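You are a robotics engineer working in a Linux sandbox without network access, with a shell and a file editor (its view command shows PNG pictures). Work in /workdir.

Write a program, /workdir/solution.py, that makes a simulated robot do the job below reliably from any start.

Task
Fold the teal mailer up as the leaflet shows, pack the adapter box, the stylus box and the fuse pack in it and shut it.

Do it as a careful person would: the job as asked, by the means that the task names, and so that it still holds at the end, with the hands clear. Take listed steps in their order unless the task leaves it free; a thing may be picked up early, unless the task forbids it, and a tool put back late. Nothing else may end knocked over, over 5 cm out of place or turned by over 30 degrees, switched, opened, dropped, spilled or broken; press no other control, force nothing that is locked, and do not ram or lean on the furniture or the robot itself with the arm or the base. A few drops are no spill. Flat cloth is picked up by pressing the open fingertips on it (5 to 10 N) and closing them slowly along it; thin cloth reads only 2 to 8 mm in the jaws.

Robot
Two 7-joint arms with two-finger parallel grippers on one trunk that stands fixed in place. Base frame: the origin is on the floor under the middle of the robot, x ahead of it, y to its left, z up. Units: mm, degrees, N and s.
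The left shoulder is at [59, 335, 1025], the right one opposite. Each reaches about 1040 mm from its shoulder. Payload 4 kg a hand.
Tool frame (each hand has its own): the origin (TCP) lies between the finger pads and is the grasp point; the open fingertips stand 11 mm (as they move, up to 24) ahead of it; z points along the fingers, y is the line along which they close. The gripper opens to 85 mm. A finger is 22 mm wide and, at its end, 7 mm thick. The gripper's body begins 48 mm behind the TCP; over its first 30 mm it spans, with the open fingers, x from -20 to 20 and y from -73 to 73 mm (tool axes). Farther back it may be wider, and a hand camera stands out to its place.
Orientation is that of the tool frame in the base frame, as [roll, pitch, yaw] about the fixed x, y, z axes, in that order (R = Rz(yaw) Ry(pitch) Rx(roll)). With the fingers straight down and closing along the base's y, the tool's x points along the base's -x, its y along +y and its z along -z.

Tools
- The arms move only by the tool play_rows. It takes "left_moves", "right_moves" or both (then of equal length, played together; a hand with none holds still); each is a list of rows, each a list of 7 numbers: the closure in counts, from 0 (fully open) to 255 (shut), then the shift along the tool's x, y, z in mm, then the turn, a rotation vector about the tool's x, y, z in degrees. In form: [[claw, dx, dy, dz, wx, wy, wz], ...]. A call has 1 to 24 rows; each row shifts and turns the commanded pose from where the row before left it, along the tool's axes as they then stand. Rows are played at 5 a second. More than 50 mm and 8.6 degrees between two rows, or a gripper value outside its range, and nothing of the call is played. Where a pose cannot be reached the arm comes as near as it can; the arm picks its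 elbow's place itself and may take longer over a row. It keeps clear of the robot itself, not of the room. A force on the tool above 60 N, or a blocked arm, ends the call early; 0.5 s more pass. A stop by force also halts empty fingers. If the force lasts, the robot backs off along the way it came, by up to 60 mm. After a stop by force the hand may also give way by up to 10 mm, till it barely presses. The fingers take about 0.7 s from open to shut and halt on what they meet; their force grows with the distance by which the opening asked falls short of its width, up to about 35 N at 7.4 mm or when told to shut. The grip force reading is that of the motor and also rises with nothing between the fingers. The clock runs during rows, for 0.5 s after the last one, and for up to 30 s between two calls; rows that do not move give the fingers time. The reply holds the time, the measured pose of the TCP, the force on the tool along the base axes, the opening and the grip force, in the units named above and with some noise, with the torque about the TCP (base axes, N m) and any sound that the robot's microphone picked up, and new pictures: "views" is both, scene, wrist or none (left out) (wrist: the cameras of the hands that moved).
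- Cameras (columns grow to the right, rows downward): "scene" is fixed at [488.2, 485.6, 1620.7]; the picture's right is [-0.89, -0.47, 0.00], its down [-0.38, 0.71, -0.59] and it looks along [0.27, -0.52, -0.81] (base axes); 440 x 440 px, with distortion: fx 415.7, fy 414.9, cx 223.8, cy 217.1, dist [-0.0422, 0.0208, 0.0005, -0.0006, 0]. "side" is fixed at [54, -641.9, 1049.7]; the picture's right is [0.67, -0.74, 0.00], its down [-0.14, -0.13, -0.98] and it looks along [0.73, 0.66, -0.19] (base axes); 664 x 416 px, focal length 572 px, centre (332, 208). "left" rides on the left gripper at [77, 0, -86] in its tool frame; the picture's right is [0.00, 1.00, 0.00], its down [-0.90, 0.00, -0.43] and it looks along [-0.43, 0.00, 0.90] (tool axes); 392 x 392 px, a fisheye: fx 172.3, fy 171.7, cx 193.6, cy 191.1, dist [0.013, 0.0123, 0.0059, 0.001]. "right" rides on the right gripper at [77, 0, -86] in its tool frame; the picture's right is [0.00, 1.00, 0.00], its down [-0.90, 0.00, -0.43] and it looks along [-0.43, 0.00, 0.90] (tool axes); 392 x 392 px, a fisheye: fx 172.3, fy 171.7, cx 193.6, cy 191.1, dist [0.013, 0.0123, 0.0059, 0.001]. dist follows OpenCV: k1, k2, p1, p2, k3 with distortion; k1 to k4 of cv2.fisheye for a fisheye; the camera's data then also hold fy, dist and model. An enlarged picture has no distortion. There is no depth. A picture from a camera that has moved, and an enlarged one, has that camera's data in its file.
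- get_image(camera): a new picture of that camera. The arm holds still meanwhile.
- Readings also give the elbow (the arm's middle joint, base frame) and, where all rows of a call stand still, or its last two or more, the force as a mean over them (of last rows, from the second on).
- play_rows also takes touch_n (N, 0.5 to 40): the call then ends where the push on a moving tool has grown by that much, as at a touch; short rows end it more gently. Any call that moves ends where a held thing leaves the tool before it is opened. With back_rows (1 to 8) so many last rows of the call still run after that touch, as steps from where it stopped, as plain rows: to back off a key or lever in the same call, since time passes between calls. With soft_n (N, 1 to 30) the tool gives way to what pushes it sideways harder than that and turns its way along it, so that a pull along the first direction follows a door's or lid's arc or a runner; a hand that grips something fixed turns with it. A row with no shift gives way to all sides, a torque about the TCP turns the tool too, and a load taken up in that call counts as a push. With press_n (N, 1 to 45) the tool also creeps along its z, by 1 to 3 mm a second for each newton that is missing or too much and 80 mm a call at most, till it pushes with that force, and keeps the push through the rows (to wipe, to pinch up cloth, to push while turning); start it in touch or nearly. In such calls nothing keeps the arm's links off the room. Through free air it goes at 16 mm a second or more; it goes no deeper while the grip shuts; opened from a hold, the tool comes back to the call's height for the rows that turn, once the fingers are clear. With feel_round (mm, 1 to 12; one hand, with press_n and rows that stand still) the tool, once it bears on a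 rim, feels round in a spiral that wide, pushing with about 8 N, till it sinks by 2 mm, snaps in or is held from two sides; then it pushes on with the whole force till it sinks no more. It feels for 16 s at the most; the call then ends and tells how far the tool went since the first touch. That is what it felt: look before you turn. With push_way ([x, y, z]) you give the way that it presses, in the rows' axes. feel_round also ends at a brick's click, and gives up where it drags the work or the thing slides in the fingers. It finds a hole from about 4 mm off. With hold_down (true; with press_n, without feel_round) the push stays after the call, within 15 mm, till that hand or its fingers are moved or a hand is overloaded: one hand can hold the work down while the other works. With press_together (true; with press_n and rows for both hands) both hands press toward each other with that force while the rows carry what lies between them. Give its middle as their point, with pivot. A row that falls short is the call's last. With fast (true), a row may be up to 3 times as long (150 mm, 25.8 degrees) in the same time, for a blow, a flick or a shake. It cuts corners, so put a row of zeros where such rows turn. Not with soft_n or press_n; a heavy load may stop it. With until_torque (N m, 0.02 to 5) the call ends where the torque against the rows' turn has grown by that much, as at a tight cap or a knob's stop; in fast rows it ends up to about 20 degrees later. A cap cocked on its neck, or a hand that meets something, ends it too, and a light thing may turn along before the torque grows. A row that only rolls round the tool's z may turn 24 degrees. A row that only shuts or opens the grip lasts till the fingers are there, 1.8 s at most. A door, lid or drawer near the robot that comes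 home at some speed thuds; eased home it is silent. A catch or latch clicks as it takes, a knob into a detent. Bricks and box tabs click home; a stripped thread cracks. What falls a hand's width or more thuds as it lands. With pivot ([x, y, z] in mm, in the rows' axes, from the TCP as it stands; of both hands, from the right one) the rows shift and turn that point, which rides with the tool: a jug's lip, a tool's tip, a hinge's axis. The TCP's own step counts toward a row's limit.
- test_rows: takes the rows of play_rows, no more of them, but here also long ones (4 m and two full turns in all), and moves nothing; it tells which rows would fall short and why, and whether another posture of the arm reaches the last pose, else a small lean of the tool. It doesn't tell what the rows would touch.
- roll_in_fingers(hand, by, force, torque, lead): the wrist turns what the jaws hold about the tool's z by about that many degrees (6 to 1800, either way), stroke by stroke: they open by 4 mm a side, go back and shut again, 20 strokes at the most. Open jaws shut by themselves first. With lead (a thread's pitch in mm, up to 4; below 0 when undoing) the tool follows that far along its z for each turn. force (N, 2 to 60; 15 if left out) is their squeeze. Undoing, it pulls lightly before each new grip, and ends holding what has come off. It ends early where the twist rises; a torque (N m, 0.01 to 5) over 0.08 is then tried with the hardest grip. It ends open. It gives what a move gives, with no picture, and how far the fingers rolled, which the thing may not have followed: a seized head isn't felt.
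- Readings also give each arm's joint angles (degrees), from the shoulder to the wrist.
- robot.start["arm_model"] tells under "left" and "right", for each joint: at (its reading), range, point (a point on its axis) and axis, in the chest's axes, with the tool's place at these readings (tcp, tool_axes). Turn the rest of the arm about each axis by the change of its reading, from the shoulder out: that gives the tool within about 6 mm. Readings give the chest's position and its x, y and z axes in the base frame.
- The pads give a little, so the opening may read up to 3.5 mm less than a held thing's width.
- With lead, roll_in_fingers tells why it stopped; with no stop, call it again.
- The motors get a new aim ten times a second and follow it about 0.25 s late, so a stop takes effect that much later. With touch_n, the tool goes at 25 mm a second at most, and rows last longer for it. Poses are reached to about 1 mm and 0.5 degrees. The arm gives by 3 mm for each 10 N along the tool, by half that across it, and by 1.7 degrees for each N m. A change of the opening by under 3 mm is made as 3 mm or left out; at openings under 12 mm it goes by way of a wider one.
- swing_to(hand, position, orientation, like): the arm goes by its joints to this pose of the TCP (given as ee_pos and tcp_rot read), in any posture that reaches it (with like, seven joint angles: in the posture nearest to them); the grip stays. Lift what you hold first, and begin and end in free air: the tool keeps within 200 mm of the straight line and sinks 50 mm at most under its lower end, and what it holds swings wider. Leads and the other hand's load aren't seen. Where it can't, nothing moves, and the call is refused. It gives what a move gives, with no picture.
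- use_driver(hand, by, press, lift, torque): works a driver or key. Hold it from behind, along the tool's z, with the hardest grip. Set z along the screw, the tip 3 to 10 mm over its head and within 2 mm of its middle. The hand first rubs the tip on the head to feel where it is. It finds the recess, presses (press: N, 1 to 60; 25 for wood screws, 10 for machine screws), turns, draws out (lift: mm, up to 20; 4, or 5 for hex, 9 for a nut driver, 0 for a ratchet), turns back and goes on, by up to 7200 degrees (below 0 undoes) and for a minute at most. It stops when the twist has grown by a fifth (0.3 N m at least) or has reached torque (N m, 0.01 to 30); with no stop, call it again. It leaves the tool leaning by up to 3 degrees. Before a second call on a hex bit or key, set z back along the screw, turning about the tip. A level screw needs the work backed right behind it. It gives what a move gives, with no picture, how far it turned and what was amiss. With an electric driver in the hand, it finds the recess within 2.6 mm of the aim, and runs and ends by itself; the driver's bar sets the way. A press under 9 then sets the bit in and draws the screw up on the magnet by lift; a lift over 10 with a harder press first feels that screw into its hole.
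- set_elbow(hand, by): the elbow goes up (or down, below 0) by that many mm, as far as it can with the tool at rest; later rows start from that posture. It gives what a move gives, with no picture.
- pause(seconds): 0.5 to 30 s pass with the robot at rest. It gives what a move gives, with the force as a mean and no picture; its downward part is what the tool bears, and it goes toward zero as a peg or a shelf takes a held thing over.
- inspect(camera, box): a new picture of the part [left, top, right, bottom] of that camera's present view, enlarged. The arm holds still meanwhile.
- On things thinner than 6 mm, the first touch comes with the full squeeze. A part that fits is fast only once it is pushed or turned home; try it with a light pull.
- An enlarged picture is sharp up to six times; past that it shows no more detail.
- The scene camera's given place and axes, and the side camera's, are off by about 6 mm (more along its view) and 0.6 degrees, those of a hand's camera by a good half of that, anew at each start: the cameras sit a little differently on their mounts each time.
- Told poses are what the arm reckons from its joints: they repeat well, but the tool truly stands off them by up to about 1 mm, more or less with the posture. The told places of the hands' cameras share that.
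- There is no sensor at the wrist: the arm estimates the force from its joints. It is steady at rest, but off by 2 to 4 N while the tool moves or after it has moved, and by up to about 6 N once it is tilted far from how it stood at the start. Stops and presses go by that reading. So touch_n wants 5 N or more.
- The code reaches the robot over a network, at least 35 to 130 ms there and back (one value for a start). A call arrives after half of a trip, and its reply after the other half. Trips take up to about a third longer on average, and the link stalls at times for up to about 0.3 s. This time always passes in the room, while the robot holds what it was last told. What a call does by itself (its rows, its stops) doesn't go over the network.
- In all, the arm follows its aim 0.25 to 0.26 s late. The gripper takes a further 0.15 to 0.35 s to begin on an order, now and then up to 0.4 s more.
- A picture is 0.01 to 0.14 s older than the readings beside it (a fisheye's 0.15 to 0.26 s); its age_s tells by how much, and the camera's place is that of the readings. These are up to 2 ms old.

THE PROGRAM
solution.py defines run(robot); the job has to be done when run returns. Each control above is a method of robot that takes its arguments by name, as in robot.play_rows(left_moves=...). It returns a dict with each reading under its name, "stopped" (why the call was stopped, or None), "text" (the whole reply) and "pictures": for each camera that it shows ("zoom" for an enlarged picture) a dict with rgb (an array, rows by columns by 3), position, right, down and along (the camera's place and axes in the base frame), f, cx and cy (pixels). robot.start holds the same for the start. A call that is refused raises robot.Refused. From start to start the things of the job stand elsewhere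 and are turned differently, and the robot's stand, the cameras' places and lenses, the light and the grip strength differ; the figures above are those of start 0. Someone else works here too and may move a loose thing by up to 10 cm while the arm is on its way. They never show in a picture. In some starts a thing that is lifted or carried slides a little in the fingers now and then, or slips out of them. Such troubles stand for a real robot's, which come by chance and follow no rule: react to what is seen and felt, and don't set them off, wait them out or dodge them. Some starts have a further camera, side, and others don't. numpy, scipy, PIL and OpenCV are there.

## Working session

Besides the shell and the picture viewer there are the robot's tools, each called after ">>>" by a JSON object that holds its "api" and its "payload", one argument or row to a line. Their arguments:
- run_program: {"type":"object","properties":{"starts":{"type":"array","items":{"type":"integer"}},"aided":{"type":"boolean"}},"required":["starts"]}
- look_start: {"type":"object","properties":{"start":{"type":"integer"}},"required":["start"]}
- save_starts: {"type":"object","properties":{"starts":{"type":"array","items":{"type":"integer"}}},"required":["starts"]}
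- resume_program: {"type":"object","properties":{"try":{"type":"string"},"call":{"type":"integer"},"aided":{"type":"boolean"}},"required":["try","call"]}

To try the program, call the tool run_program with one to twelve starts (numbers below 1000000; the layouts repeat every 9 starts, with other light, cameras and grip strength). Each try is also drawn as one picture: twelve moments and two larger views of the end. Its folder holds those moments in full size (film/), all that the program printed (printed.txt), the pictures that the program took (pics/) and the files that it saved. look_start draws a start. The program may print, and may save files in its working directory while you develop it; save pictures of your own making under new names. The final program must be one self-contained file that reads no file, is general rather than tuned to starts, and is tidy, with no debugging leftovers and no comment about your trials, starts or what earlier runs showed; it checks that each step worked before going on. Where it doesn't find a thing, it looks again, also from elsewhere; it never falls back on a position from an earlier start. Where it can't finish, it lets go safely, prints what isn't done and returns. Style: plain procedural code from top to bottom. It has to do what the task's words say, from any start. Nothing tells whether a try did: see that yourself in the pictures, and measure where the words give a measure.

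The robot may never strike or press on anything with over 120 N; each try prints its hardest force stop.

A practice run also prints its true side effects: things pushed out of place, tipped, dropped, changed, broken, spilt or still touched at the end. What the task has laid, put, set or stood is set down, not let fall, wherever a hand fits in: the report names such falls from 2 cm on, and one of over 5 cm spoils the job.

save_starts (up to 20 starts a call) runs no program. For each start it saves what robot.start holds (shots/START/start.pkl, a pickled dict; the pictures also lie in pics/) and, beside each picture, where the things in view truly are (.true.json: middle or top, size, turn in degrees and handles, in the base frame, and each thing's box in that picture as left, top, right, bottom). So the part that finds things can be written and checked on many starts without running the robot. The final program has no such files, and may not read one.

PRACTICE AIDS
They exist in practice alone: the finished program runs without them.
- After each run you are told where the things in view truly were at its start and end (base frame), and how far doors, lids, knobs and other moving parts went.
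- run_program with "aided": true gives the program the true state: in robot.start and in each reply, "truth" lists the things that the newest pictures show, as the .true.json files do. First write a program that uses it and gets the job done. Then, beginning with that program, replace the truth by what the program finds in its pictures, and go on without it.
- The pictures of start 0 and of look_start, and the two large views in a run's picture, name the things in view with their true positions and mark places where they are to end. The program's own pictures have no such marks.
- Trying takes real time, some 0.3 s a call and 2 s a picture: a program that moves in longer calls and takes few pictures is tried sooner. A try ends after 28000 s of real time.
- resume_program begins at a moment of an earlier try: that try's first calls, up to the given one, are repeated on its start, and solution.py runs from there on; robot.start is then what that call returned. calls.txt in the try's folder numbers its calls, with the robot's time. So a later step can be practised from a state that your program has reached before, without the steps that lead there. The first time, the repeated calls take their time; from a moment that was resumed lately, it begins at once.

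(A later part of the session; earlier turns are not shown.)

```bash
cd /workdir/f; cat c_steps.py
```

```text
# ---------------------------------------------------------------- holding the mailer, and repeating a step

HOLDS = {   # u, v toward the hand's own side, z, azimuth, lean, camera on the upper side, opening, force
    'lid': (165, 40, 2, -55, 40, 1, 85, 35),
    'side panel': (0, 146, 2, -90, 45, 1, 74, 45),
    'bottom, wide': (4, 35, 2, 0, 28, 1, 60, 40),
    'bottom': (4, 22, 2, 0, 28, 1, 45, 40),
    'bottom, narrow': (4, 42, 2, 0, 26, 1, 0, 40),
    'front rim': (-63, 55, 63, 0, 10, -1, 40, 20),
    'side rim': (-12, 110, 60.5, -90, 18, -1, 50, 30),
}


def hold_way(s, place):
    u, v, height, azimuth, lean, upper, gap, _ = HOLDS[place]
    z, x = aim(azimuth * s, lean)
    tip, behind = np.array([u, v * s, height]), -unit([z[0], z[1], 0])
    return [tool_pose(tip + 12 * behind * (up > 50) + up * UP, z, upper * x, gap, corner=-UP) for up in (98, 28, 7, 0)]


def hold(s, place):
    """Press the mailer down with the fingertips, and keep pressing."""
    if S.hold == (s, place):
        return
    release()
    for _ in range(TRIES):
        way = hold_way(s, place)
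        enter(s, way)
        move(s, way[:1])
        look()
        if np.linalg.norm(hold_way(s, place)[0][0] - way[0][0]) < 10:
            break
    way = hold_way(s, place)
    move(s, way[:3])
    move(s, way[3:], mm=3)
    S.hold = s, place
    move(s, way[3:] * 5, press_n=HOLDS[place][-1], push_way=(-UP @ way[3][1]).tolist(), hold_down=True)
    look()


def release():
    if S.hold:
        s, S.hold = S.hold[0], None
        move(s, [shifted(S.aim[s], up=50)])
        S.aim[s] = measured(s)
        watch(s)


def free_hands():
    return [s for s in SIDES if not (S.hold and S.hold[0] == s)]


def recover():
    """After a stop: put down what is carried, get both hands off the work and look on."""
    if S.carried:
        put_down()
    for s in free_hands():
        if s not in S.watching:
            back_off(s)
            watch(s)
    release()


def repeat(what, done, act, hinges=()):
    """Do a step until it is seen to be done.  `hinges` are those that it may turn."""
    for _ in range(TRIES):
        if done():
            return
        try:
            act()
            for s in free_hands():
                watch(s)
        except Blocked as trouble:
            print(f'Stopped while trying to {what}: {trouble}')
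            recover()
        look(hinges)
    if not done():
        raise Unfinished(what)


def part(s, name):
    return f'{HAND[s]} {name}'


def fold(name, least, act, also=()):
    """Fold a part until it stays at `least` degrees or more."""
    repeat(f'fold the {name}', lambda: S.angle[name] >= least, act, (name, *also))


# ---------------------------------------------------------------- laying the blank at the table's edge

def on_table(point):
    """A point's distance from the table's front edge, and its place along that edge."""
    return (np.asarray(point) - S.edge) @ turn(UP, S.edge_yaw)[:, :2]


def lies_square():
    """Whether the blank lies along the edge with its front wall overhanging, and the table's height has been felt."""
    return S.felt and 64 < on_table(S.origin)[0] < 102 and abs(S.yaw - S.edge_yaw) < 5


def square_way():
    """Where two fingertips start and end to push the side panels' edges: +1 or -1 for the edges, starts, end."""
    skew = S.yaw - S.edge_yaw
    c, sn = cos_sin(skew)
    depth, drift = on_table(S.origin)[0], 96 * abs(sn) + 4       # turning it also shifts it by `drift`
    rear = 1 if depth - drift > 68 else -1
    goal = min(np.clip(590 - S.edge[0], 72, 95), depth - drift) if rear > 0 else max(106, depth + drift)
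    end = goal + rear * 55.4
    middle, along = on_table(to_base([48.4 * rear, 0, 0]))
    starts = {}
    for s in SIDES:
        clear = middle - 182 * s * sn / c + rear * (16 + 11 * abs(sn / c))
        starts[s] = np.array([rear * max(rear * clear, rear * end + 6), along + 182 * s])
    return rear, starts, end


def table_point(depth, along):
    return np.r_[(S.edge + turn(UP, S.edge_yaw) @ [depth, along, 0])[:2], S.origin[2]]


def push_square():
    release()
    make_room(lambda: [(table_point(*start), (34, 32), S.edge_yaw) for start in square_way()[1].values()])
    rear, starts, end = square_way()

    def finger(s, depth, height):
        z, x = aim(S.edge_yaw - S.yaw - 90 * s, 10)
        return tool_pose(to_mailer(table_point(depth, starts[s][1])) + (height + 1.9) * UP, z, -x, 0)

    def both(depth, height):
        return {s: finger(s, depth(s), height) for s in SIDES}

    for s in SIDES:
        enter(s, [finger(s, starts[s][0], 10), finger(s, end, 0)])
    at_start = lambda s: starts[s][0]
    play([both(at_start, 60), both(at_start, 9)])
    if rear > 0:
        feel_table(both(at_start, -5))
    play([both(at_start, 0.4)] * 2, mm=3)
    far = rear * max(rear * starts[s][0] for s in SIDES)
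    play([both(lambda s: rear * min(rear * depth, rear * starts[s][0]), 0.4)
          for depth in np.linspace(far, end, int(abs(far - end) / 7) + 2)[1:]])
    play([both(lambda s: end + 4 * rear, height) for height in (5, 60)])


def feel_table(poses):
    """Press both hands' shut fingertips a little on the table and take its height from where they stop."""
    play([poses] * 3, mm=3)
    tips = [position + axes[:, 2] * tip_ahead(0) - axes[:, 0] * np.sign(axes[2, 0]) * 11
            for position, axes, _ in map(measured, SIDES)]
    heights = [tip[2] for tip in tips]
    if min(force(s)[2] for s in SIDES) > 4 and np.ptp(heights) < 2.2:
        S.felt = True
        set_table_height(np.mean(heights))


def work_zones(s):
    """The parts of the table that the fingers come down on while folding, when hand s starts."""
    return [(to_base([0, 0, 0]), (124, 564), S.yaw), (to_base([178, 140 * s, 0]), (56, 76), S.yaw)]


# ---------------------------------------------------------------- folding

def lift_edge(s, pad, radius, top, depth, sink):
    """Lift a flat panel's free edge by friction: an open finger presses on the card's cut edge and follows its arc.

    pad(d, height) is the pose with the pad d mm past the edge.
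    """
    move(s, [pad(-14, 60), pad(-9, 20), pad(-7, 6)])
    move(s, [pad(-5.5, -sink)] * 2, mm=3)
    for _ in range(4):
        move(s, [pad(depth, -sink)], mm=3)
        lag = -s * (to_mailer(S.aim[s][0]) - to_mailer(measured(s)[0]))[1]
        if lag > 4.3:
            break
        depth += max(2, 2 * (5 - lag))

    def on_arc(angle, push, up=0):
        c, sn = cos_sin(angle)
        return pad(depth - (1 - push) * lag + radius * (1 - c) - 1.5 * sn, radius * sn - sink + up)

    angles = [angle for angle in (3, 6, 10, 14, 19, 25, 32, 40, 48, 56) if angle < top - 3] + [top] * 9
    move(s, [on_arc(angle, np.interp(angle, [25, 48, 60], [1, 0.6, 0.4])) for angle in angles])
    move(s, [on_arc(top, -1.5, 5), on_arc(top, -4, 5)])


def wing_pad(s, v, height, tilt=3, gap=85, opening=None):
    z, x = aim(0, 15)
    tilted = turn(U, -tilt * s)
    return tool_pose([173, s * v, height], tilted @ z, tilted @ x, gap, s * V, -UP, opening)


def on_wing(s, angle, radius, gap, opening=None):
    c, sn = cos_sin(angle)
    return wing_pad(s, 81.5 + radius * c + 1.5 * sn, 1.5 + radius * sn - 1.5 * c, 35, gap, opening)


def about_back_hinge(pose, angles):
    hinge, axis = to_base([51.5, 0, 1.5]), turn(UP, S.yaw) @ -V
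    return [(hinge + turn(axis, angle) @ (pose[0] - hinge), turn(axis, angle) @ pose[1], pose[2]) for angle in angles]


def lift_lid(s):
    """Pinch a wing and swing the lid up by it, so that the lid stays high enough for a finger to pass under."""
    hold(-s, 'lid')
    pinch = on_wing(s, 55, 25, 3, opening=0)
    enter(s, [wing_pad(s, 165, 60), wing_pad(s, 130, 0), *about_back_hinge(pinch, (0, 30, 60, 90, 45))])
    if S.angle[part(s, 'lid wing')] < 17:
        lift_edge(s, lambda depth, height: wing_pad(s, 135 - depth, height), 53.5, 54, depth=7, sink=0.3)
    move(s, [wing_pad(s, v, height, 35, 50) for v, height in ((146, 50), (144, 7), (132, 7))])
    move(s, [on_wing(s, 33, 42, 50), on_wing(s, 45, 33, 50), on_wing(s, 55, 25, 50)], mm=6)
    move(s, [on_wing(s, 55, 25, 30)] * 2 + [on_wing(s, 55, 25, 12)] * 2 + [pinch] * 4)
    if gap_of(s) < 1.2:
        move(s, [shifted(pinch, opening=35)] * 3 + [shifted(pinch, back=60, opening=35)])
        return
    S.angle[part(s, 'lid wing')] = 55
    release()
    look()
    hold(-s, 'side panel')
    move(s, about_back_hinge(pinch, [*range(6, 91, 6), *range(82, 43, -8)]))
    loose = shifted(S.aim[s], opening=35)
    move(s, [loose] * 3 + [shifted(loose, back=60), shifted(loose, back=60, left=70 * s)])


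def side_stick(s, u, v, height, heading, dip):
    """Shut fingers that point in from the side."""
    c, sn = cos_sin(heading)
    level, down = cos_sin(dip)
    return tool_pose([u, s * v, height], [sn * level, -s * c * level, -down], np.array([c, s * sn, 0]), 0, corner=-U)


def on_back_wall(s, angle):
    c, sn = cos_sin(angle)
    over = ramp(angle, 90, 120)
    height = 1.5 + 47 * sn - 2.5 * c + 4 * ramp(angle, 90, 140)
    return side_stick(s, 51.5 + 47 * c + 2.5 * sn, 55 - 35 * over, height, -10, 28 + 22 * over)


def fold_back_wall(s):
    hold(-s, 'side panel')
    at = lambda *places: [side_stick(s, *place) for place in places]
    under = at((150, 215, 110, 20, 27), (172, 170, 46, 20, 27), (172, 65, 42, 20, 27))
    upright = at((115, 62, 42, 8, 26), (80, 55, 43, -5, 26), (60, 55, 44, -10, 28))
    over = [on_back_wall(s, angle) for angle in (*range(90, 139, 6), 147, 156, 163, 168)]
    away = [on_back_wall(s, angle) for angle in range(158, 87, -10)]
    away += at((80, 55, 44, -10, 28), (95, 170, 70, -10, 28), (95, 220, 120, -10, 28))
    enter(s, under + upright + over + away)
    move(s, under)
    move(s, upright, mm=10)
    move(s, over)
    dwell(6)
    move(s, away)


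def front_stick(s, u, height, lean=45):
    return tool_pose([u, -45 * s, height], aim(-15 * s, lean)[0], s * V, 0)


def on_front_wall(s, angle):
    c, sn = cos_sin(angle)
    return front_stick(s, -51.5 - 47 * c - 7.5 * sn, 1.5 + 47 * sn - 7.5 * c, 45 - 12 * ramp(angle, 90, 130))


def fold_front_wall(s):
    """Shut fingers come up from below the table's edge, under the overhanging wall."""
    repeat('lay the blank at the table edge', lies_square, push_square)
    hold(-s, 'side panel')
    under = [front_stick(s, u, height) for u, height in ((-150, 30), (-145, -14), (-106, -26))]
    over = [front_stick(s, -106, height) for height in (-18, -10, -2, 4, 8)]
    over += [on_front_wall(s, angle) for angle in (*range(26, 139, 8), 147, 155, 160, 165)]
    away = [on_front_wall(s, angle) for angle in range(158, 79, -11)] + [front_stick(s, -100, 80)]
    enter(s, under + over + away)
    move(s, under)
    move(s, over)
    dwell(6)
    move(s, away)


EAR_WAYS = {    # tip of the inner finger: outward of the ear's hinge, inward of the wall, opening
    1: ((70, -30, 32), (32, -30, 32), (32, -5, 32), (27, 12, 32), (14, 25, 32), (0, 28, 32), (-14, 24, 32),
        (-23, 21, 32), (-24, 12, 22)),
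    -1: ((70, -26, 34), (38, -26, 34), (38, -5, 34), (33, 10, 34), (22, 23, 34), (8, 29, 34), (-4, 29, 34),
         (-14, 25, 30), (-18, 15, 19), (-19, 8, 10)),
}


def at_ear(s, end, wall, outward, inward, gap):
    heading, dip, height = (18, 23, 28 + 12 * ramp(outward, 10, 70)) if end > 0 else (0, 58, 22)
    c, sn = cos_sin(wall)
    along, inside = np.array([end * c, 0, sn]), np.array([-end * sn, 0, c])
    (ahead, aside), (level, down) = cos_sin(heading), cos_sin(dip)
    tip = [end * 51.5, s * (90 + outward), 1.5] + inside * inward + along * height
    return tool_pose(tip, (-s * V * ahead - inside * aside) * level - along * down, along if end > 0 else s * V, gap,
                     finger=inside)


def fold_ear(s, end, place):
    """One finger sweeps the ear round while the other backs its wall; `end` is +1 at the back, -1 at the front."""
    hold(-s, place)
    way = [at_ear(s, end, 85 if k < 3 else 89, *tip) for k, tip in enumerate(EAR_WAYS[end])]
    come = [shifted(way[0], up=60, back=40), *way[:2]]
    away = way[7:4:-1] + [shifted(way[5], up=10, back=60), shifted(way[5], up=50, back=70, left=50 * s)]
    enter(s, come + way[2:] + away)
    move(s, come)
    move(s, way[2:] + way[-1:] * (14 if end > 0 else 2), mm=10)
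    move(s, away, mm=20)


def side_pad(s, v, height, tilt, gap, u, lean, finger=-1):
    """Fingers that close across a side wall, placed by the inner (-1) or the outer (+1) pad."""
    z, x = aim(0, lean)
    tilted = turn(U, -s * tilt)
    return tool_pose([u, s * v, height], tilted @ z, tilted @ x, gap, finger * s * V, -UP if lean else None)


def side_end_height(s):
    return place_panel(part(s, 'inner wall'), np.array([[0, 224 * s, 1.5]]), S.angle)[0, 2]


def lift_side(s, place):
    hold(-s, place)
    pad = lambda depth, height: side_pad(s, 224 - depth, height, 3, 85, -27, 0, finger=1)
    enter(s, [pad(-14, 60), pad(0, 0), pad(40, 60)])
    lift_edge(s, pad, 64, 64, depth=6, sink=1.5)


def roll_side(s, place):
    """Raise the side wall, roll its inner half over the ears and press it down until its tabs click into the slots."""
    hold(-s, place)
    at = lambda *places: [side_pad(s, *place) for place in places]
    twice = lambda poses: [pose for pose in poses for _ in range(2)]
    arc = lambda angle, radius, *rest: (93.5 + radius * cos_sin(angle)[0], 1.5 + radius * cos_sin(angle)[1], *rest)
    if S.angle[part(s, 'outer wall')] < 35:
        come = at((245, 60, 35, 0, 0, 0), (243, 7, 35, 0, 0, 0), (212, 7, 35, 0, 0, 0))
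        upright = at(arc(8, 116, 35, 0, 0, 0), arc(15, 114, 35, 0, 0, 4), arc(25, 112, 35, 0, 0, 8),
                     arc(35, 110, 35, 0, 0, 12), arc(50, 108, 32, 20, 0, 16), arc(65, 108, 28, 40, 0, 22),
                     arc(80, 106, 25, 58, 0, 28), arc(95, 103, 25, 58, 2, 32))
        flat = at((68, 94, 25, 56, 4, 35), (58, 82, 25, 50, 6, 35), (56, 70, 25, 45, 8, 35))
    else:
        come = at((95, 135, 25, 85, 2, 35), (85, 100, 25, 85, 2, 35))
        upright = at((70, 84, 25, 85, 4, 35))
        flat = at((62, 80, 25, 66, 6, 35), (58, 76, 25, 52, 6, 35), (56, 70, 25, 45, 8, 35))
    down = at((57, 56, 21, 42, 10, 35), (59, 42, 16, 38, 12, 35), (63, 31, 11, 33, 14, 35))
    across = at((70, 28, 7, 26, 15, 35), (77, 28, 3, 19, 16, 35))
    shut = at((81, 29, 1, 19, 16, 35), (85, 32, 0, 11, 16, 35), (85, 32, 0, 11, 16, 35))
    home = at((87, 18, -2, 11, 18, 35), *[(88.5, height, -3, 11, 20, 35) for height in (4, -4, -8, -12, -16)])
    enter(s, come + upright + flat + down + across + shut + home + [shifted(home[1], back=70)])
    S.heard.clear()
    move(s, come)
    move(s, upright, mm=15)
    move(s, twice(flat), mm=10)
    move(s, twice(down), mm=8)
    move(s, twice(across), mm=5)
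    move(s, twice(shut), mm=4)
    move(s, home[:2], mm=4)
    for pose in home[2:]:
        move(s, [pose], mm=3)
        if force(s)[2] > (36 if clicked() else 45):
            break
    rest = measured(s)
    move(s, [rest] + [shifted(rest, opening=28)] * 3 + [shifted(rest, back=70, opening=28)])
< truncated lines 363-372 >
... panel', lambda: latched() or side_end_height(s) > 17,
           lambda: lift_side(s, place), hinges)
    repeat(f'lock the {HAND[s]} side wall', latched, lambda: roll_side(s, place), hinges)


def wing_stick(s, u, v, height=122):
    level, down = cos_sin(20)
    return tool_pose([u, s * v, height], [0, -s * level, -down], UP, 0)


def flatten_wing(s):
    """Press the pinched wing back flat, out of the side wall's way."""
    hold(-s, 'front rim')
    outside = wing_stick(s, 10, 200, 150)
    enter(s, [outside, wing_stick(s, 66, 112), outside])
    move(s, [outside, wing_stick(s, 15, 112)])
    move(s, [wing_stick(s, 66, 112)] * 6, mm=8)
    move(s, [wing_stick(s, 25, 112), outside])


def fold_box():
    repeat('lay the blank at the table edge', lies_square, push_square)
    s = S.first = -1 if S.origin[1] >= 0 else 1
    wing = part(s, 'lid wing')
    make_room(lambda: work_zones(s))
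    repeat('lift the lid', lambda: S.angle['back wall'] + S.angle['lid'] / 2 > 27, lambda: lift_lid(s),
           ('back wall', 'lid', wing))
    fold('back wall', 82, lambda: fold_back_wall(s), ('lid', wing))
    fold('front wall', 82, lambda: fold_front_wall(s))
    for side, place in ((s, 'bottom, wide'), (-s, 'bottom')):
        fold(part(side, 'back ear'), 80, lambda: fold_ear(side, 1, place), ('back wall',))
        fold(part(side, 'front ear'), 80, lambda: fold_ear(side, -1, place), ('front wall',))
    fold_side(-s, 'bottom, narrow')
    repeat(f'flatten the {wing}', lambda: S.angle[wing] < 12, lambda: flatten_wing(s), (wing,))
    fold_side(s, 'front rim')
    release()


# ---------------------------------------------------------------- packing

SLOTS = {'adapter box': 1, 'stylus box': -1, 'fuse pack': 0}       # side of the box that each one goes to


def overlap(first, second):
    """Whether two rectangles (centre, size, yaw) on the table overlap."""
    shapes = [(tuple(map(float, centre[:2])), tuple(map(float, size)), float(yaw)) for centre, size, yaw in (first, second)]
    return cv2.rotatedRectangleIntersection(*shapes)[0] != cv2.INTERSECT_NONE


def outline_of(name):
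    centre, yaw = S.item[name]
    return centre, ITEMS[name], yaw


def others(name):
    return [outline_of(other) for other in S.item if other != name]


def side_of(name):
    return 1 if to_mailer(S.item[name][0])[1] > 0 else -1


def item_pose(centre, azimuth, lean, height, width, opening):
    """Fingers over a point, the camera toward `azimuth` (base frame) and the tips leaning away from the camera."""
    z, x = aim(azimuth - S.yaw + 180, lean)
    tip = np.r_[to_mailer(centre)[:2], height + 11 * abs(cos_sin(lean)[1])]
    return tool_pose(tip, z, -x, width, opening=opening)


def fingers_fit(name, azimuth, width):
    """Whether the opened fingers clear the neighbours when they come down on both sides of an item."""
    zone = S.item[name][0], (30, width + 46), azimuth
    return not any(overlap(zone, other) for other in others(name))


def pick_up(s, name, azimuth, lean, width, depth):
    """Look closely at an item from above, take it and lift it.  Tells whether it is in the fingers."""
    centre, yaw = S.item[name]
    move(s, [item_pose(centre, azimuth, lean, 90, width, 85)])
    if not look_at_item(s, name):
        return False
    moved, turned = S.item[name][0] - centre, wrap(S.item[name][1] - yaw, 180)
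    if np.linalg.norm(moved) > 15 or abs(turned) > 15:
        return False
    at = lambda height, opening: item_pose(centre + moved, azimuth + turned, lean, height, width, opening)
    opening = min(85, width + 15)
    move(s, [at(60, opening), at(24, opening)])
    if move(s, [at(depth, opening)], mm=5, touch_n=12):
        move(s, [at(60, opening)])
        return False
    move(s, [at(depth, width - 8)] * 3)
    if not width - 5 < gap_of(s) < width + 2:
        move(s, [at(depth, opening)] * 3 + [at(60, opening)])
        return False
    S.carried = s, name
    move(s, [at(depth + 24, width - 8)], mm=12)
    return True


def set_down(s, pose, opening):
    """Lower what the hand carries until it stands, at most to the given pose, and open the fingers."""
    move(s, [pose], mm=4, touch_n=8)
    S.carried = None
    move(s, [shifted(S.aim[s], opening=opening)] * 3)


def put_down():
    """After a stop with an item in hand: lower it onto what is below, unless it has already slipped out."""
    s, name = S.carried
    if S.reading[HAND[s] + '_gripper_force'] > 10 and gap_of(s) > ITEMS[name][1] - 5:
        set_down(s, shifted(S.aim[s], up=S.origin[2] + 10 - S.aim[s][0][2]), gap_of(s) + 8)
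    S.carried = None


def relocate(name, spot, yaw, via=()):
    """Take an item in whichever grip suits the arm and stand it at `spot`, its long side along `yaw`."""
    s = side_of(name)
    centre, now = S.item[name]
    change = wrap(yaw - now, 180)
    choices = []
    for quarter in range(4):
        azimuth, width = now + 90 * quarter, ITEMS[name][1 - quarter % 2]
        for lean in (7, -15, -25):
            inward = cos_sin(azimuth - S.yaw)[1] * s < -0.6          # the camera would sweep the raised lid
            if fingers_fit(name, azimuth, width) and not (inward and via):
                at = lambda point, turned, height: item_pose(point, azimuth + turned, lean, height, width, width - 8)
                carry = [at(point, change * (k + 1) / (len(via) + 1), 27) for k, point in enumerate((*via, spot))]
                way = [at(centre, 0, 90), at(centre, 0, 3), *carry, at(spot, change, 1)]
                room = max([room for room, _ in postures(s, round_trip(s, way))], default=-90)
                choices.append((min(room, 20) - 0.1 * abs(lean) - 0.1 * width, azimuth, lean, width, way))
    if not choices:
        raise Blocked(f'no room for the fingers beside the {name}')
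    _, azimuth, lean, width, way = max(choices, key=lambda choice: choice[0])
    enter(s, way)
    if pick_up(s, name, azimuth, lean, width, 3):
        move(s, way[2:-1] + [shifted(way[-1], up=12)])
        set_down(s, way[-1], min(85, width + 14))
        S.item[name] = spot, yaw
        move(s, [shifted(S.aim[s], up=85)])


def make_room(zones):
    """Move every item that lies in one of the rectangles zones() to the nearest bare place outside them."""
    for name in ITEMS:
        def clear_of(shape):
            return not any(overlap(shape, zone) for zone in zones())

        def clear_away():
            centre, yaw = S.item[name]
            blank = to_base([78, 0, 0]), (400, 290), S.yaw
            steps = sorted(((u, v) for u in range(-120, 181, 15) for v in range(-120, 121, 15)), key=np.linalg.norm)
            picture = take_picture(side_of(name))
            for step in steps:
                spot = centre + [*step, 0]
                around = spot, np.add(ITEMS[name], (24, 56)), S.yaw + 90
                taken = zones() + work_zones(1) + work_zones(-1) + others(name) + [blank]
                if not any(overlap(around, shape) for shape in taken) and is_bare(picture, around, outline_of(name)):
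                    return relocate(name, spot, S.yaw + 90)
            raise Blocked(f'no bare place for the {name}')

        repeat(f'move the {name} out of the way', lambda: clear_of(outline_of(name)),
               lambda: (release(), clear_away(), find_item(name)))


def in_box(u, v, height, width, opening):
    return item_pose(to_base([u, v, 0]), S.yaw + 180, 7, height, width, opening)


def packing_way(name):
    """Azimuth of the grip, and the poses that take an item round the lid to the box's side with the camera turning
    from outward, by way of ahead, to the robot."""
    s, (centre, yaw), width = side_of(name), S.item[name], ITEMS[name][1]
    azimuth = wrap(yaw - 70 * s, 180) + 70 * s
    u, v, _ = to_mailer(centre)
    at = lambda u, v, azimuth, height: item_pose(to_base([u, v * s, 0]), azimuth, 7, height, width, width - 8)
    return azimuth, [item_pose(centre, azimuth, 7, 90, width, 85), item_pose(centre, azimuth, 7, 3, width, width),
                     at(u, max(250, s * v), azimuth, 30), at(-10, 250, S.yaw, 30), at(-10, 250, S.yaw - 90 * s, 30),
                     at(-10, 170, S.yaw - 160 * s, 88), in_box(3, 24 * SLOTS[name], 88, width, width - 8),
                     in_box(3, 24 * SLOTS[name], 5, width, width - 8)]


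def easy_to_pack(name):
    s = side_of(name)
    azimuth, way = packing_way(name)
    rooms = [room for room, _ in postures(s, round_trip(s, way))]
    return fingers_fit(name, azimuth, ITEMS[name][1]) and max(rooms, default=-90) > 8


def fetch(name):
    """Bring an item that the hand cannot take upright to where a side panel has lain."""
    s = side_of(name)
    u, v, _ = to_mailer(S.item[name][0])
    relocate(name, to_base([-5, 215 * s, 0]), S.yaw + 90, via=[to_base([u, s * max(240, s * v), 0])])


def put_in(name):
    s, slot, width = side_of(name), SLOTS[name], ITEMS[name][1]
    azimuth, way = packing_way(name)
    depth = 2.5 if slot else 6.5            # the middle one is taken higher, so that the fingers pass its neighbours
    enter(s, way)
    if not pick_up(s, name, azimuth, 7, width, depth):
        return
    move(s, way[2:-2])
    look()
    move(s, [in_box(3, 24 * slot, height, width, width - 8) for height in (88, 30)])
    set_down(s, in_box(3, 24 * slot, depth + (2 if slot else 6), width, width - 8), width + 6)
    S.item[name] = to_base([3, (55 if slot else 0) * slot, 3]), S.yaw
    move(s, [in_box(3, 22 * slot, 32, width, width + 6)])
    if slot:                                # shut fingers slide it to the side wall, where the open hand has no room
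        beside = slot * (7.5 - width / 2)
        move(s, [in_box(3, beside, 30, 0, 0)] * 5 + [in_box(3, beside, 7, 0, 0)], mm=10)
        move(s, [in_box(3, v * slot, height, 0, 0) for v, height in ((19, 7), (14, 8), (10, 30))], mm=8)
    move(s, [shifted(S.aim[s], up=70)])


def is_packed(name):
    u, v, height = to_mailer(S.item[name][0])
    return abs(u) < 40 and abs(v) < 75 and height < 25


def pack(name):
    def step():
        if easy_to_pack(name):
            put_in(name)
        else:
            fetch(name)
        for s in SIDES:
            watch(s)

    for _ in range(2 * TRIES):
        if is_packed(name):
            S.packed.append(name)
            return
        try:
            step()
        except Blocked as trouble:
            print(f'Stopped while packing the {name}: {trouble}')
            recover()
        look()
        find_item(name)
    raise Unfinished(f'pack the {name}')


# ---------------------------------------------------------------- shutting the lid

def at_tuck(s, angle, gap, v=56, u=51, opening=None):
    c, sn = cos_sin(angle)
    along = np.array([-sn, 0, c])
    return tool_pose([u, s * v, 164] + 38 * along, -s * V - 0.15 * along, along, gap, opening=opening)


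def fold_tuck(s):
    """Pinch the tuck flap from the side and roll it over."""
    hold(-s, 'front rim')
    now = max(0, S.angle['tuck flap'])
    hinge = place_panel('lid', np.array([[214, 0, 1.5]]), S.angle)[0, 0]
    come = [at_tuck(s, now, 40, 170, hinge), at_tuck(s, now, 40, u=hinge)]
    over = [at_tuck(s, angle, 3, opening=0) for angle in (*np.arange(now, 121, 8), 124)]
    away = [at_tuck(s, angle, 3, opening=0) for angle in range(116, 70, -8)]
    away += [at_tuck(s, 74, 26)] * 3 + [at_tuck(s, 74, 26, 180)]
    enter(s, come + over + away)
    move(s, come + [at_tuck(s, now, 3, u=hinge, opening=0)] * 4)
    move(s, over)
    dwell(3)
    move(s, away)


def on_raised_wing(s, angle):
    c, sn = cos_sin(angle)
    return wing_stick(s, 53 - 42 * sn + 12 * c, 85.3 + 42 * c + 1.5 * sn)


def fold_wing(s):
    hold(-s, 'front rim')
    come = [wing_stick(s, 85, 200, 150), wing_stick(s, 85, 125)]
    over = [on_raised_wing(s, angle) for angle in (*range(0, 153, 8), 156, 158)]
    away = [on_raised_wing(s, angle) for angle in range(148, 80, -12)] + [wing_stick(s, 10, 200, 150)]
    enter(s, come + over + away)
    move(s, come + over)
    dwell(5)
    move(s, away)


def on_lid(angle, radius, off=1.5):
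    """A point `off` over the lid's middle plane, `radius` from its hinge, when it is `angle` from upright."""
    c, sn = cos_sin(angle)
    return np.array([51.5 - radius * sn + off * c, 0, 64.5 + radius * c + off * sn])


def at_lid(s, angle, radius, lean, gap=85, off=1.5):
    return tool_pose(on_lid(angle, radius, off) + 15 * s * V, aim(0, lean)[0], s * V, gap, finger=U)


def lid_clamp(s, angle, tuck):
    """One fingertip on the lid and the other on the tuck flap, which it bends to `tuck`."""
    c, sn = cos_sin(angle + tuck)
    span = on_lid(angle, 66) - on_lid(angle, 99.5, 0) - [-30 * sn + 1.5 * c, 0, 30 * c + 1.5 * sn]
    return at_lid(s, angle, 66, np.degrees(np.arctan2(span[2], span[0])), np.linalg.norm(span))


def press_lid(s):
    """Tip the lid with one finger, draw the tuck flap in with the other so that it passes inside the front wall, and
    press the lid home."""
    hold(-s, 'side rim')
    start = np.clip(S.angle['lid'] - 6, 0, 46)
    tipped = lambda angle, **options: at_lid(s, angle, 84 - angle * 18 / 52, -10 * ramp(angle, 24, 52), **options)
    come = [shifted(tipped(start, off=15), back=65), tipped(start, off=14)]
    tip = [tipped(angle) for angle in (*np.arange(start, 49, 8), 52)]
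    clamp = [tipped(52, gap=60)] * 3 + [lid_clamp(s, 52, tuck) for tuck in (72, 82, 92, 102, 110, 117) for _ in range(2)]
    lower = [lid_clamp(s, angle, tuck) for angle, tuck in ((55, 117), (58, 117), (61, 116), (64, 114), (68, 110))]
    loosen = [at_lid(s, 68, 66, lean, gap) for lean, gap in ((20, 48), (16, 56), (12, 64), (10, 70))]
    home = [at_lid(s, angle, 70, lean, 70) for angle, lean in ((74, 0), (80, -6), (86, -8))]
    enter(s, come + tip + clamp + lower + loosen + home)
    move(s, come)
    rest = force(s)
    for first in range(0, len(tip), 3):
        move(s, tip[first:first + 3])
        if np.linalg.norm(force(s) - rest) > 12:
            move(s, [shifted(S.aim[s], back=60)])
            raise Blocked('a wing has caught on a side wall')
    move(s, clamp)
    move(s, lower)
    move(s, loosen + home)
    move(s, [at_lid(s, angle, 70, -8, 70) for angle in (90, 92)], mm=2.5)
    dwell(3)
    move(s, [at_lid(s, 90, 70, -8, 70, off=60)])


def shut_box():
    s = S.first
    fold('tuck flap', 60, lambda: fold_tuck(s), ('lid',))
    for side in (s, -s):
        fold(part(side, 'lid wing'), 84, lambda: fold_wing(side), ('lid',))
    repeat('shut the lid', lambda: S.angle['lid'] > 85 and S.angle['tuck flap'] > 82, lambda: press_lid(-s),
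           ('lid', 'tuck flap'))
    release()


# ---------------------------------------------------------------- the job

def run(robot):
    begin(robot)
    try:
        survey()
        fold_box()
        for name in ITEMS:
            pack(name)
        shut_box()
        print('The mailer is folded, packed and shut.')
    except (Unfinished, Blocked) as trouble:
        print('Not done:', trouble)
        recover()
```

```bash
cd /workdir/f; cat dev.py; cat build.py; cat env.py; cat ds.py
```

```text
# ================================================================ development only
import pickle, zlib, base64, builtins, time, sys, copy
STUB = True
RESUME = None
STOP_AFTER = None
D = SimpleNamespace(n=0, truth={}, pics=[], checks={}, done=[], t0=time.time(), skip=[])
def log(*a): builtins.print(*a, file=open('log.txt', 'a'))
def print(*a):
    log('PRINT', *a); builtins.print(*a)
def I(x): return ','.join(str(int(round(float(k)))) for k in x)
def note(r):
    for t in r.get('truth') or []: D.truth[t['name'].replace('teal mailer ', '')] = t
def short(n): return ''.join(w[0] for w in n.split()) if ' ' in n else n
def tangles(): return {n: t['now'] for n, t in D.truth.items() if 'now' in t}
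_call = call
def call(control, **a):
    f = sys._getframe(1); names = []
    while f and len(names) < 2:
        if f.f_code.co_name not in ('play', 'move', 'swing', 'enter', '<lambda>', 'dwell', 'take_picture', '<listcomp>', 'repeat', 'fold'): names.append(f'{f.f_code.co_name}:{f.f_lineno}')
        f = f.f_back
    before = tangles(); D.n += 1
    try: r = _call(control, **a)
    except S.robot.Refused as e:
        log(f'#{D.n} REFUSED', control, names, e); raise
    note(r)
    t = f"#{D.n} {S.reading['clock']:.0f}s {control[:5]} {names[0]}"
    for s in SIDES:
        if HAND[s] + '_moves' in a or a.get('hand') == HAND[s]:
            p = measured(s)[0]; q = np.abs(S.reading[HAND[s] + '_joint angles']); room = min((np.array([175, 126, 175, 145, 175, 117, 175]) - q).min(), q[3])
            t += f" {HAND[s][0]} {I(to_mailer(p))} F {I(force(s) @ turn(UP, S.yaw))} w{gap_of(s):.0f}" + (f" TIGHT {I(S.reading[HAND[s] + '_joint angles'])}" if room < 6 else '')
    if r['stopped']: t += ' STOP ' + r['stopped'][11:75]
    for k in r:
        if 'reach' in k or k == 'heard': t += f' <{k}={r[k]}>'
    if control == 'swing_to' and np.abs(np.array(a['like']) - S.reading[a['hand'] + '_joint angles']).max() > 15: t += f" WANTED {I(a['like'])} GOT {I(S.reading[a['hand'] + '_joint angles'])}"
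    t += ' | ' + ' '.join(f'{short(n)}={v:.0f}' for n, v in tangles().items() if abs(v - before.get(n, 0)) > 2)
    log(t); return r
_take = take_picture
def take_picture(s, *a, **k):
    p = _take(s, *a, **k)
    f = sys._getframe(1); names = []
    while f: names.append(f.f_code.co_name); f = f.f_back
    q = dict(p); q['rgb'] = cv2.imencode('.png', p['rgb'])[1]
    D.pics.append(dict(picture=q, call=D.n, stack=names[:6], truth=copy.deepcopy(D.truth), fresh=[t['name'] for t in S.reading.get('truth') or []], state=state(True), hinges=getattr(D, 'hinges', ())))
    return p
def state(light=False): return copy.deepcopy({k: v for k, v in vars(S).items() if k not in ('robot', 'reading') and not (light and k == 'views')})
def true_pose():
    m = D.truth['teal mailer']; return np.array(m['centre'][:2]), wrap(m['yaw'] + 90, 180)
def true_item(name):
    t = D.truth[name]; return np.array(t['centre'], float) - [0, 0, 8], t['yaw']
def compare(tag):
    if 'teal mailer' not in D.truth: return
    c, y = true_pose(); T = tangles()
    log(f'   {tag} at {S.origin.round(1)} {S.yaw:.1f} err {(S.origin[:2] - c).round(1)} {S.yaw - y:.1f} tilt {D.truth["teal mailer"].get("tilt")} |', ' '.join(f'{short(n)}={v:.0f}' + (f'({S.angle[n]:.0f})' if abs(S.angle[n] - v) > 2 else '') for n, v in T.items() if abs(v) > 2 or abs(S.angle[n]) > 3))
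if STUB:
    def set_table_height(z): log('   table', z); S.origin = np.r_[S.origin[:2], z]
    def from_truth():
        c, S.yaw = true_pose(); S.origin = np.r_[c, S.origin[2]]; S.angle.update(tangles())
    def survey():
        S.origin, S.yaw, S.felt, S.angle = np.array([600., 0, 740]), 0., False, {n: 0. for n in PANELS}
        from_truth()
        for place in SURVEY:
            for s in SIDES: swing(s, [survey_pose(s, *place)])
            for s in SIDES: take_picture(s); take_picture(s, corners())
        for s in SIDES: watch(s)
        for s in SIDES: take_picture(s)
        look()
        for s in SIDES: call('get_image', camera='scene') if s > 0 else None
        S.item = {n: true_item(n) for n in ITEMS}
        c = true_pose()[0]
        S.edge, S.edge_yaw = np.array([522. if abs(c[1] - 56) < 3 else 485. if abs(c[1] + 29) < 3 else 479., 0, 740]), 0.
    def look(hinges=()):
        for s in sorted(S.watching): take_picture(s, corners())
        from_truth()
    def find_item(name):
        for s in sorted(S.watching): take_picture(s)
        S.item[name] = true_item(name); log('   item', name, I(to_mailer(S.item[name][0])), S.item[name][1] - S.yaw, D.truth[name]['tilt'])
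    def look_at_item(s, name):
        take_picture(s, S.item[name][0] + np.array([[70, 70, 8], [-70, 70, 8], [70, -70, 8], [-70, -70, 8]])); S.item[name] = true_item(name); return True
    def is_bare(picture, shape, own): return shape[0][1] < 310
_look = look
def look(hinges=()):
    D.hinges = hinges; r = _look(hinges); compare('look'); D.hinges = (); return r
class Halt(BaseException): pass
def checkpointed(f, label):
    def g(*a, **k):
        name = label(*a); top = not getattr(D, 'depth', 0)
        if top and name in D.skip: D.skip.remove(name); D.done.append(name); return
        if top:
            log(f'=== {name} (call {D.n})'); D.checks[D.n] = (state(), list(D.done), D.truth.copy(), dict(S.reading, pictures=None, truth=None))
        D.depth = getattr(D, 'depth', 0) + 1
        try: f(*a, **k)
        finally: D.depth -= 1
        if top:
            D.done.append(name)
            if STOP_AFTER and STOP_AFTER in name: raise Halt
    return g
repeat = checkpointed(repeat, lambda *a: a[0]); pack = checkpointed(pack, lambda n: 'pack ' + n); survey = checkpointed(survey, lambda: 'survey')
_begin = begin
def begin(robot):
    _begin(robot); note(robot.start); S.origin, S.yaw = np.array([600., 0, 740]), 0.
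    if RESUME:
        start, D.n, (st, D.skip, truth, reading) = pickle.loads(zlib.decompress(base64.b64decode(RESUME)))
        S.robot = Again(robot, start); vars(S).update(st); S.reading = reading; D.truth = truth
class Again:
    def __init__(s, r, start): s.r = r; s.start = start
    def __getattr__(s, k): return getattr(s.r, k)
_run = run
def run(robot):
    try: _run(robot)
    except Halt: pass
    finally:
        open('dev.pkl', 'wb').write(pickle.dumps(dict(start=S.robot.start, pics=D.pics, checks=D.checks)))
        compare('end'); builtins.print('calls', D.n, 'clock', S.reading['clock'], 'real', round(time.time() - D.t0), 'last', D.done[-1:])
#!/usr/bin/env python3
# build.py [final] [vision] [stop=NAME] [RUNDIR:call] [extra.py]
import sys,pickle,zlib,base64,glob
F='/workdir/f/'
src=''.join(open(F+n).read() for n in ('a_core.py','b_see.py','c_steps.py'))
if 'final' not in sys.argv:
    dev=open(F+'dev.py').read()
    for a in sys.argv[1:]:
        if a=='vision': dev=dev.replace('STUB = True','STUB = False')
        elif a.startswith('stop='): dev=dev.replace('STOP_AFTER = None','STOP_AFTER = '+repr(a[5:]))
        elif a.endswith('.py'): dev+=open(a).read()
        elif ':' in a:
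            t,c=a.split(':'); d=pickle.load(open(glob.glob(f'/workdir/runs/{t}*')[0]+'/dev.pkl','rb'))
            dev=dev.replace('RESUME = None','RESUME = '+repr(base64.b64encode(zlib.compress(pickle.dumps((d['start'],int(c),d['checks'][int(c)]))))))
    src+=dev
open('/workdir/solution.py','w').write(src); print(len(src),'bytes',src.count('\n'),'lines')
import sys,time; sys.path.insert(0,'/workdir/f')
from ds import *
exec(''.join(open('/workdir/f/'+n).read() for n in ('a_core.py','b_see.py','c_steps.py')))
np.set_printoptions(precision=1,suppress=True,linewidth=200)
def tpose(p):
    m=p['truth']['teal mailer']; return np.array([*m['centre'][:2],740.]),wrap(m['yaw']+90,180)
def tang(p): return {**{n:0. for n in HINGES},**{n:t['now'] for n,t in p['truth'].items() if 'now' in t}}
def short(n): return ''.join(w[0] for w in n.split()) if ' ' in n else n
def old(d,i):
    """prepare a picture of run 063"""
    q=d['pics'][i]['picture']; S.reading={}; S.robot=SimpleNamespace(start=d['start']); S.aim={}
    for s,(p,R,g) in q['hands'].items():
        S.aim[s]=(p,R,g)
        S.reading.update({HAND[s]+'_ee_pos':p,HAND[s]+'_tcp_rot':Rotation.from_matrix(R).as_euler('xyz',degrees=True),HAND[s]+'_grip_width':g})
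        w=p-309*R[:,2]; sh=np.array([59,335*s,1025]); S.reading[HAND[s]+'_elbow']=(w+sh)/2+[0,80*s,200]
    return prepare(q,q['side'])
def overlay(pic,k=2,reach=2):
    im=cv2.resize(pic['rgb'],None,fx=k,fy=k,interpolation=cv2.INTER_CUBIC)
    n,p,w,st=expected_edges(pic,placed_now(),slice(None)); off,pl=find_edges(pic,p,st,reach)
    for (x,y),o,q in zip(project(pic,p),off,pl):
        cv2.circle(im,(int(((x+.5)*k-.5)*16),int(((y+.5)*k-.5)*16)),24,(255,255,0) if q>.4 else (255,0,0),-1,cv2.LINE_AA,4)
    return im
def tfine(truth):
    """pose of the flat blank from all rounded truth points"""
    loc={'front wall':[(-83,0),(-51.5,0)],'back wall':[(83,0),(51.5,0)]}
    for s in SIDES:
        for n,c,pv in (('outer wall',125.25,93.5),('wall top',160,156.5),('inner wall',193.75,163.5)): loc[f'{HAND[s]} {n}']=[(0,s*c),(0,s*pv)]
    A=[(0,0)];B=[truth['teal mailer']['centre'][:2]]
    for n,(c,pv) in loc.items():
        if n in truth: A+=[c,pv];B+=[truth[n]['centre'][:2],truth[n]['pivot'][:2]]
    A=np.array(A,float);B=np.array(B,float)
    r=least_squares(lambda x:(A@turn(UP,x[2])[:2,:2].T+x[:2]-B).ravel(),[600,0,0])
    return np.r_[r.x[:2],740],r.x[2],np.abs(r.fun).max()
def calibrated(run):
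    import os
    d=load(run); S.mount={s:np.zeros(7) for s in SIDES}; S.angle={n:0. for n in HINGES}; S.locked=set()
    T=tfine(d['pics'][1]['truth']); S.origin,S.yaw=T[0]+[3,3,0],T[1]+1
    pics=[old(d,i) for i in (1,3,5,7,10,11)]
    fit(pics,(10,5,3,2),50,calibrate=True)
    for p in pics[-2:]: S.mount[p['side']]+=p['stray']
    dz=739.5-S.origin[2]; S.origin[2]+=dz
    for p in pics[-2:]: S.mount[p['side']][:3]+=dz*UP@p['tool']
    return d
import pickle,cv2,numpy as np,glob
from PIL import Image
def load(run):
    d=pickle.load(open(glob.glob(f'/workdir/runs/{run}*')[0]+'/dev.pkl','rb'))
    for p in d['pics']: p['picture']['rgb']=cv2.imdecode(p['picture']['rgb'],1)
    return d
def sheet(ims,cols=4,name='m',labels=None,size=None):
    ims=[np.ascontiguousarray(i if size is None else cv2.resize(i,(size,size),interpolation=cv2.INTER_AREA)) for i in ims]
    for i,l in zip(ims,labels or []): cv2.putText(i,l,(2,12),0,.42,(255,0,0),1,cv2.LINE_AA)
    while len(ims)%cols: ims.append(ims[0]*0)
    Image.fromarray(np.vstack([np.hstack(ims[i:i+cols]) for i in range(0,len(ims),cols)])).save(f'/workdir/v/{name}.png')
```

```bash
cd /workdir/f; sed -n 358,376p c_steps.py; cat /tmp/b_see_old.py | sed -n '/^SURVEY/,$p' | head -150
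```

```text
        move(s, [pose], mm=3)
        if force(s)[2] > (36 if clicked() else 45):
            break
    rest = measured(s)
    move(s, [rest] + [shifted(rest, opening=28)] * 3 + [shifted(rest, back=70, opening=28)])


def clicked():
    return any('click' in sound for sound in S.heard)


def fold_side(s, place):
    hinges = [part(s, name) for name in ('outer wall', 'wall top', 'inner wall')]
    latched = lambda: S.angle[hinges[0]] > 82 and sum(S.angle[hinge] for hinge in hinges) > 258
    repeat(f'lift the {HAND[s]} side panel', lambda: latched() or side_end_height(s) > 17,
           lambda: lift_side(s, place), hinges)
    repeat(f'lock the {HAND[s]} side wall', latched, lambda: roll_side(s, place), hinges)


SURVEY = ((600, 190, 1010, -140, 5), (570, 190, 960, 0, 22))      # fingertips' x, y to the side, z; azimuth, lean


def survey_pose(s, x, y, height, azimuth, lean):
    z, tool_x = aim(azimuth * s - S.yaw, lean)
    return tool_pose(to_mailer([x, y * s, height]), z, tool_x, 85)
```

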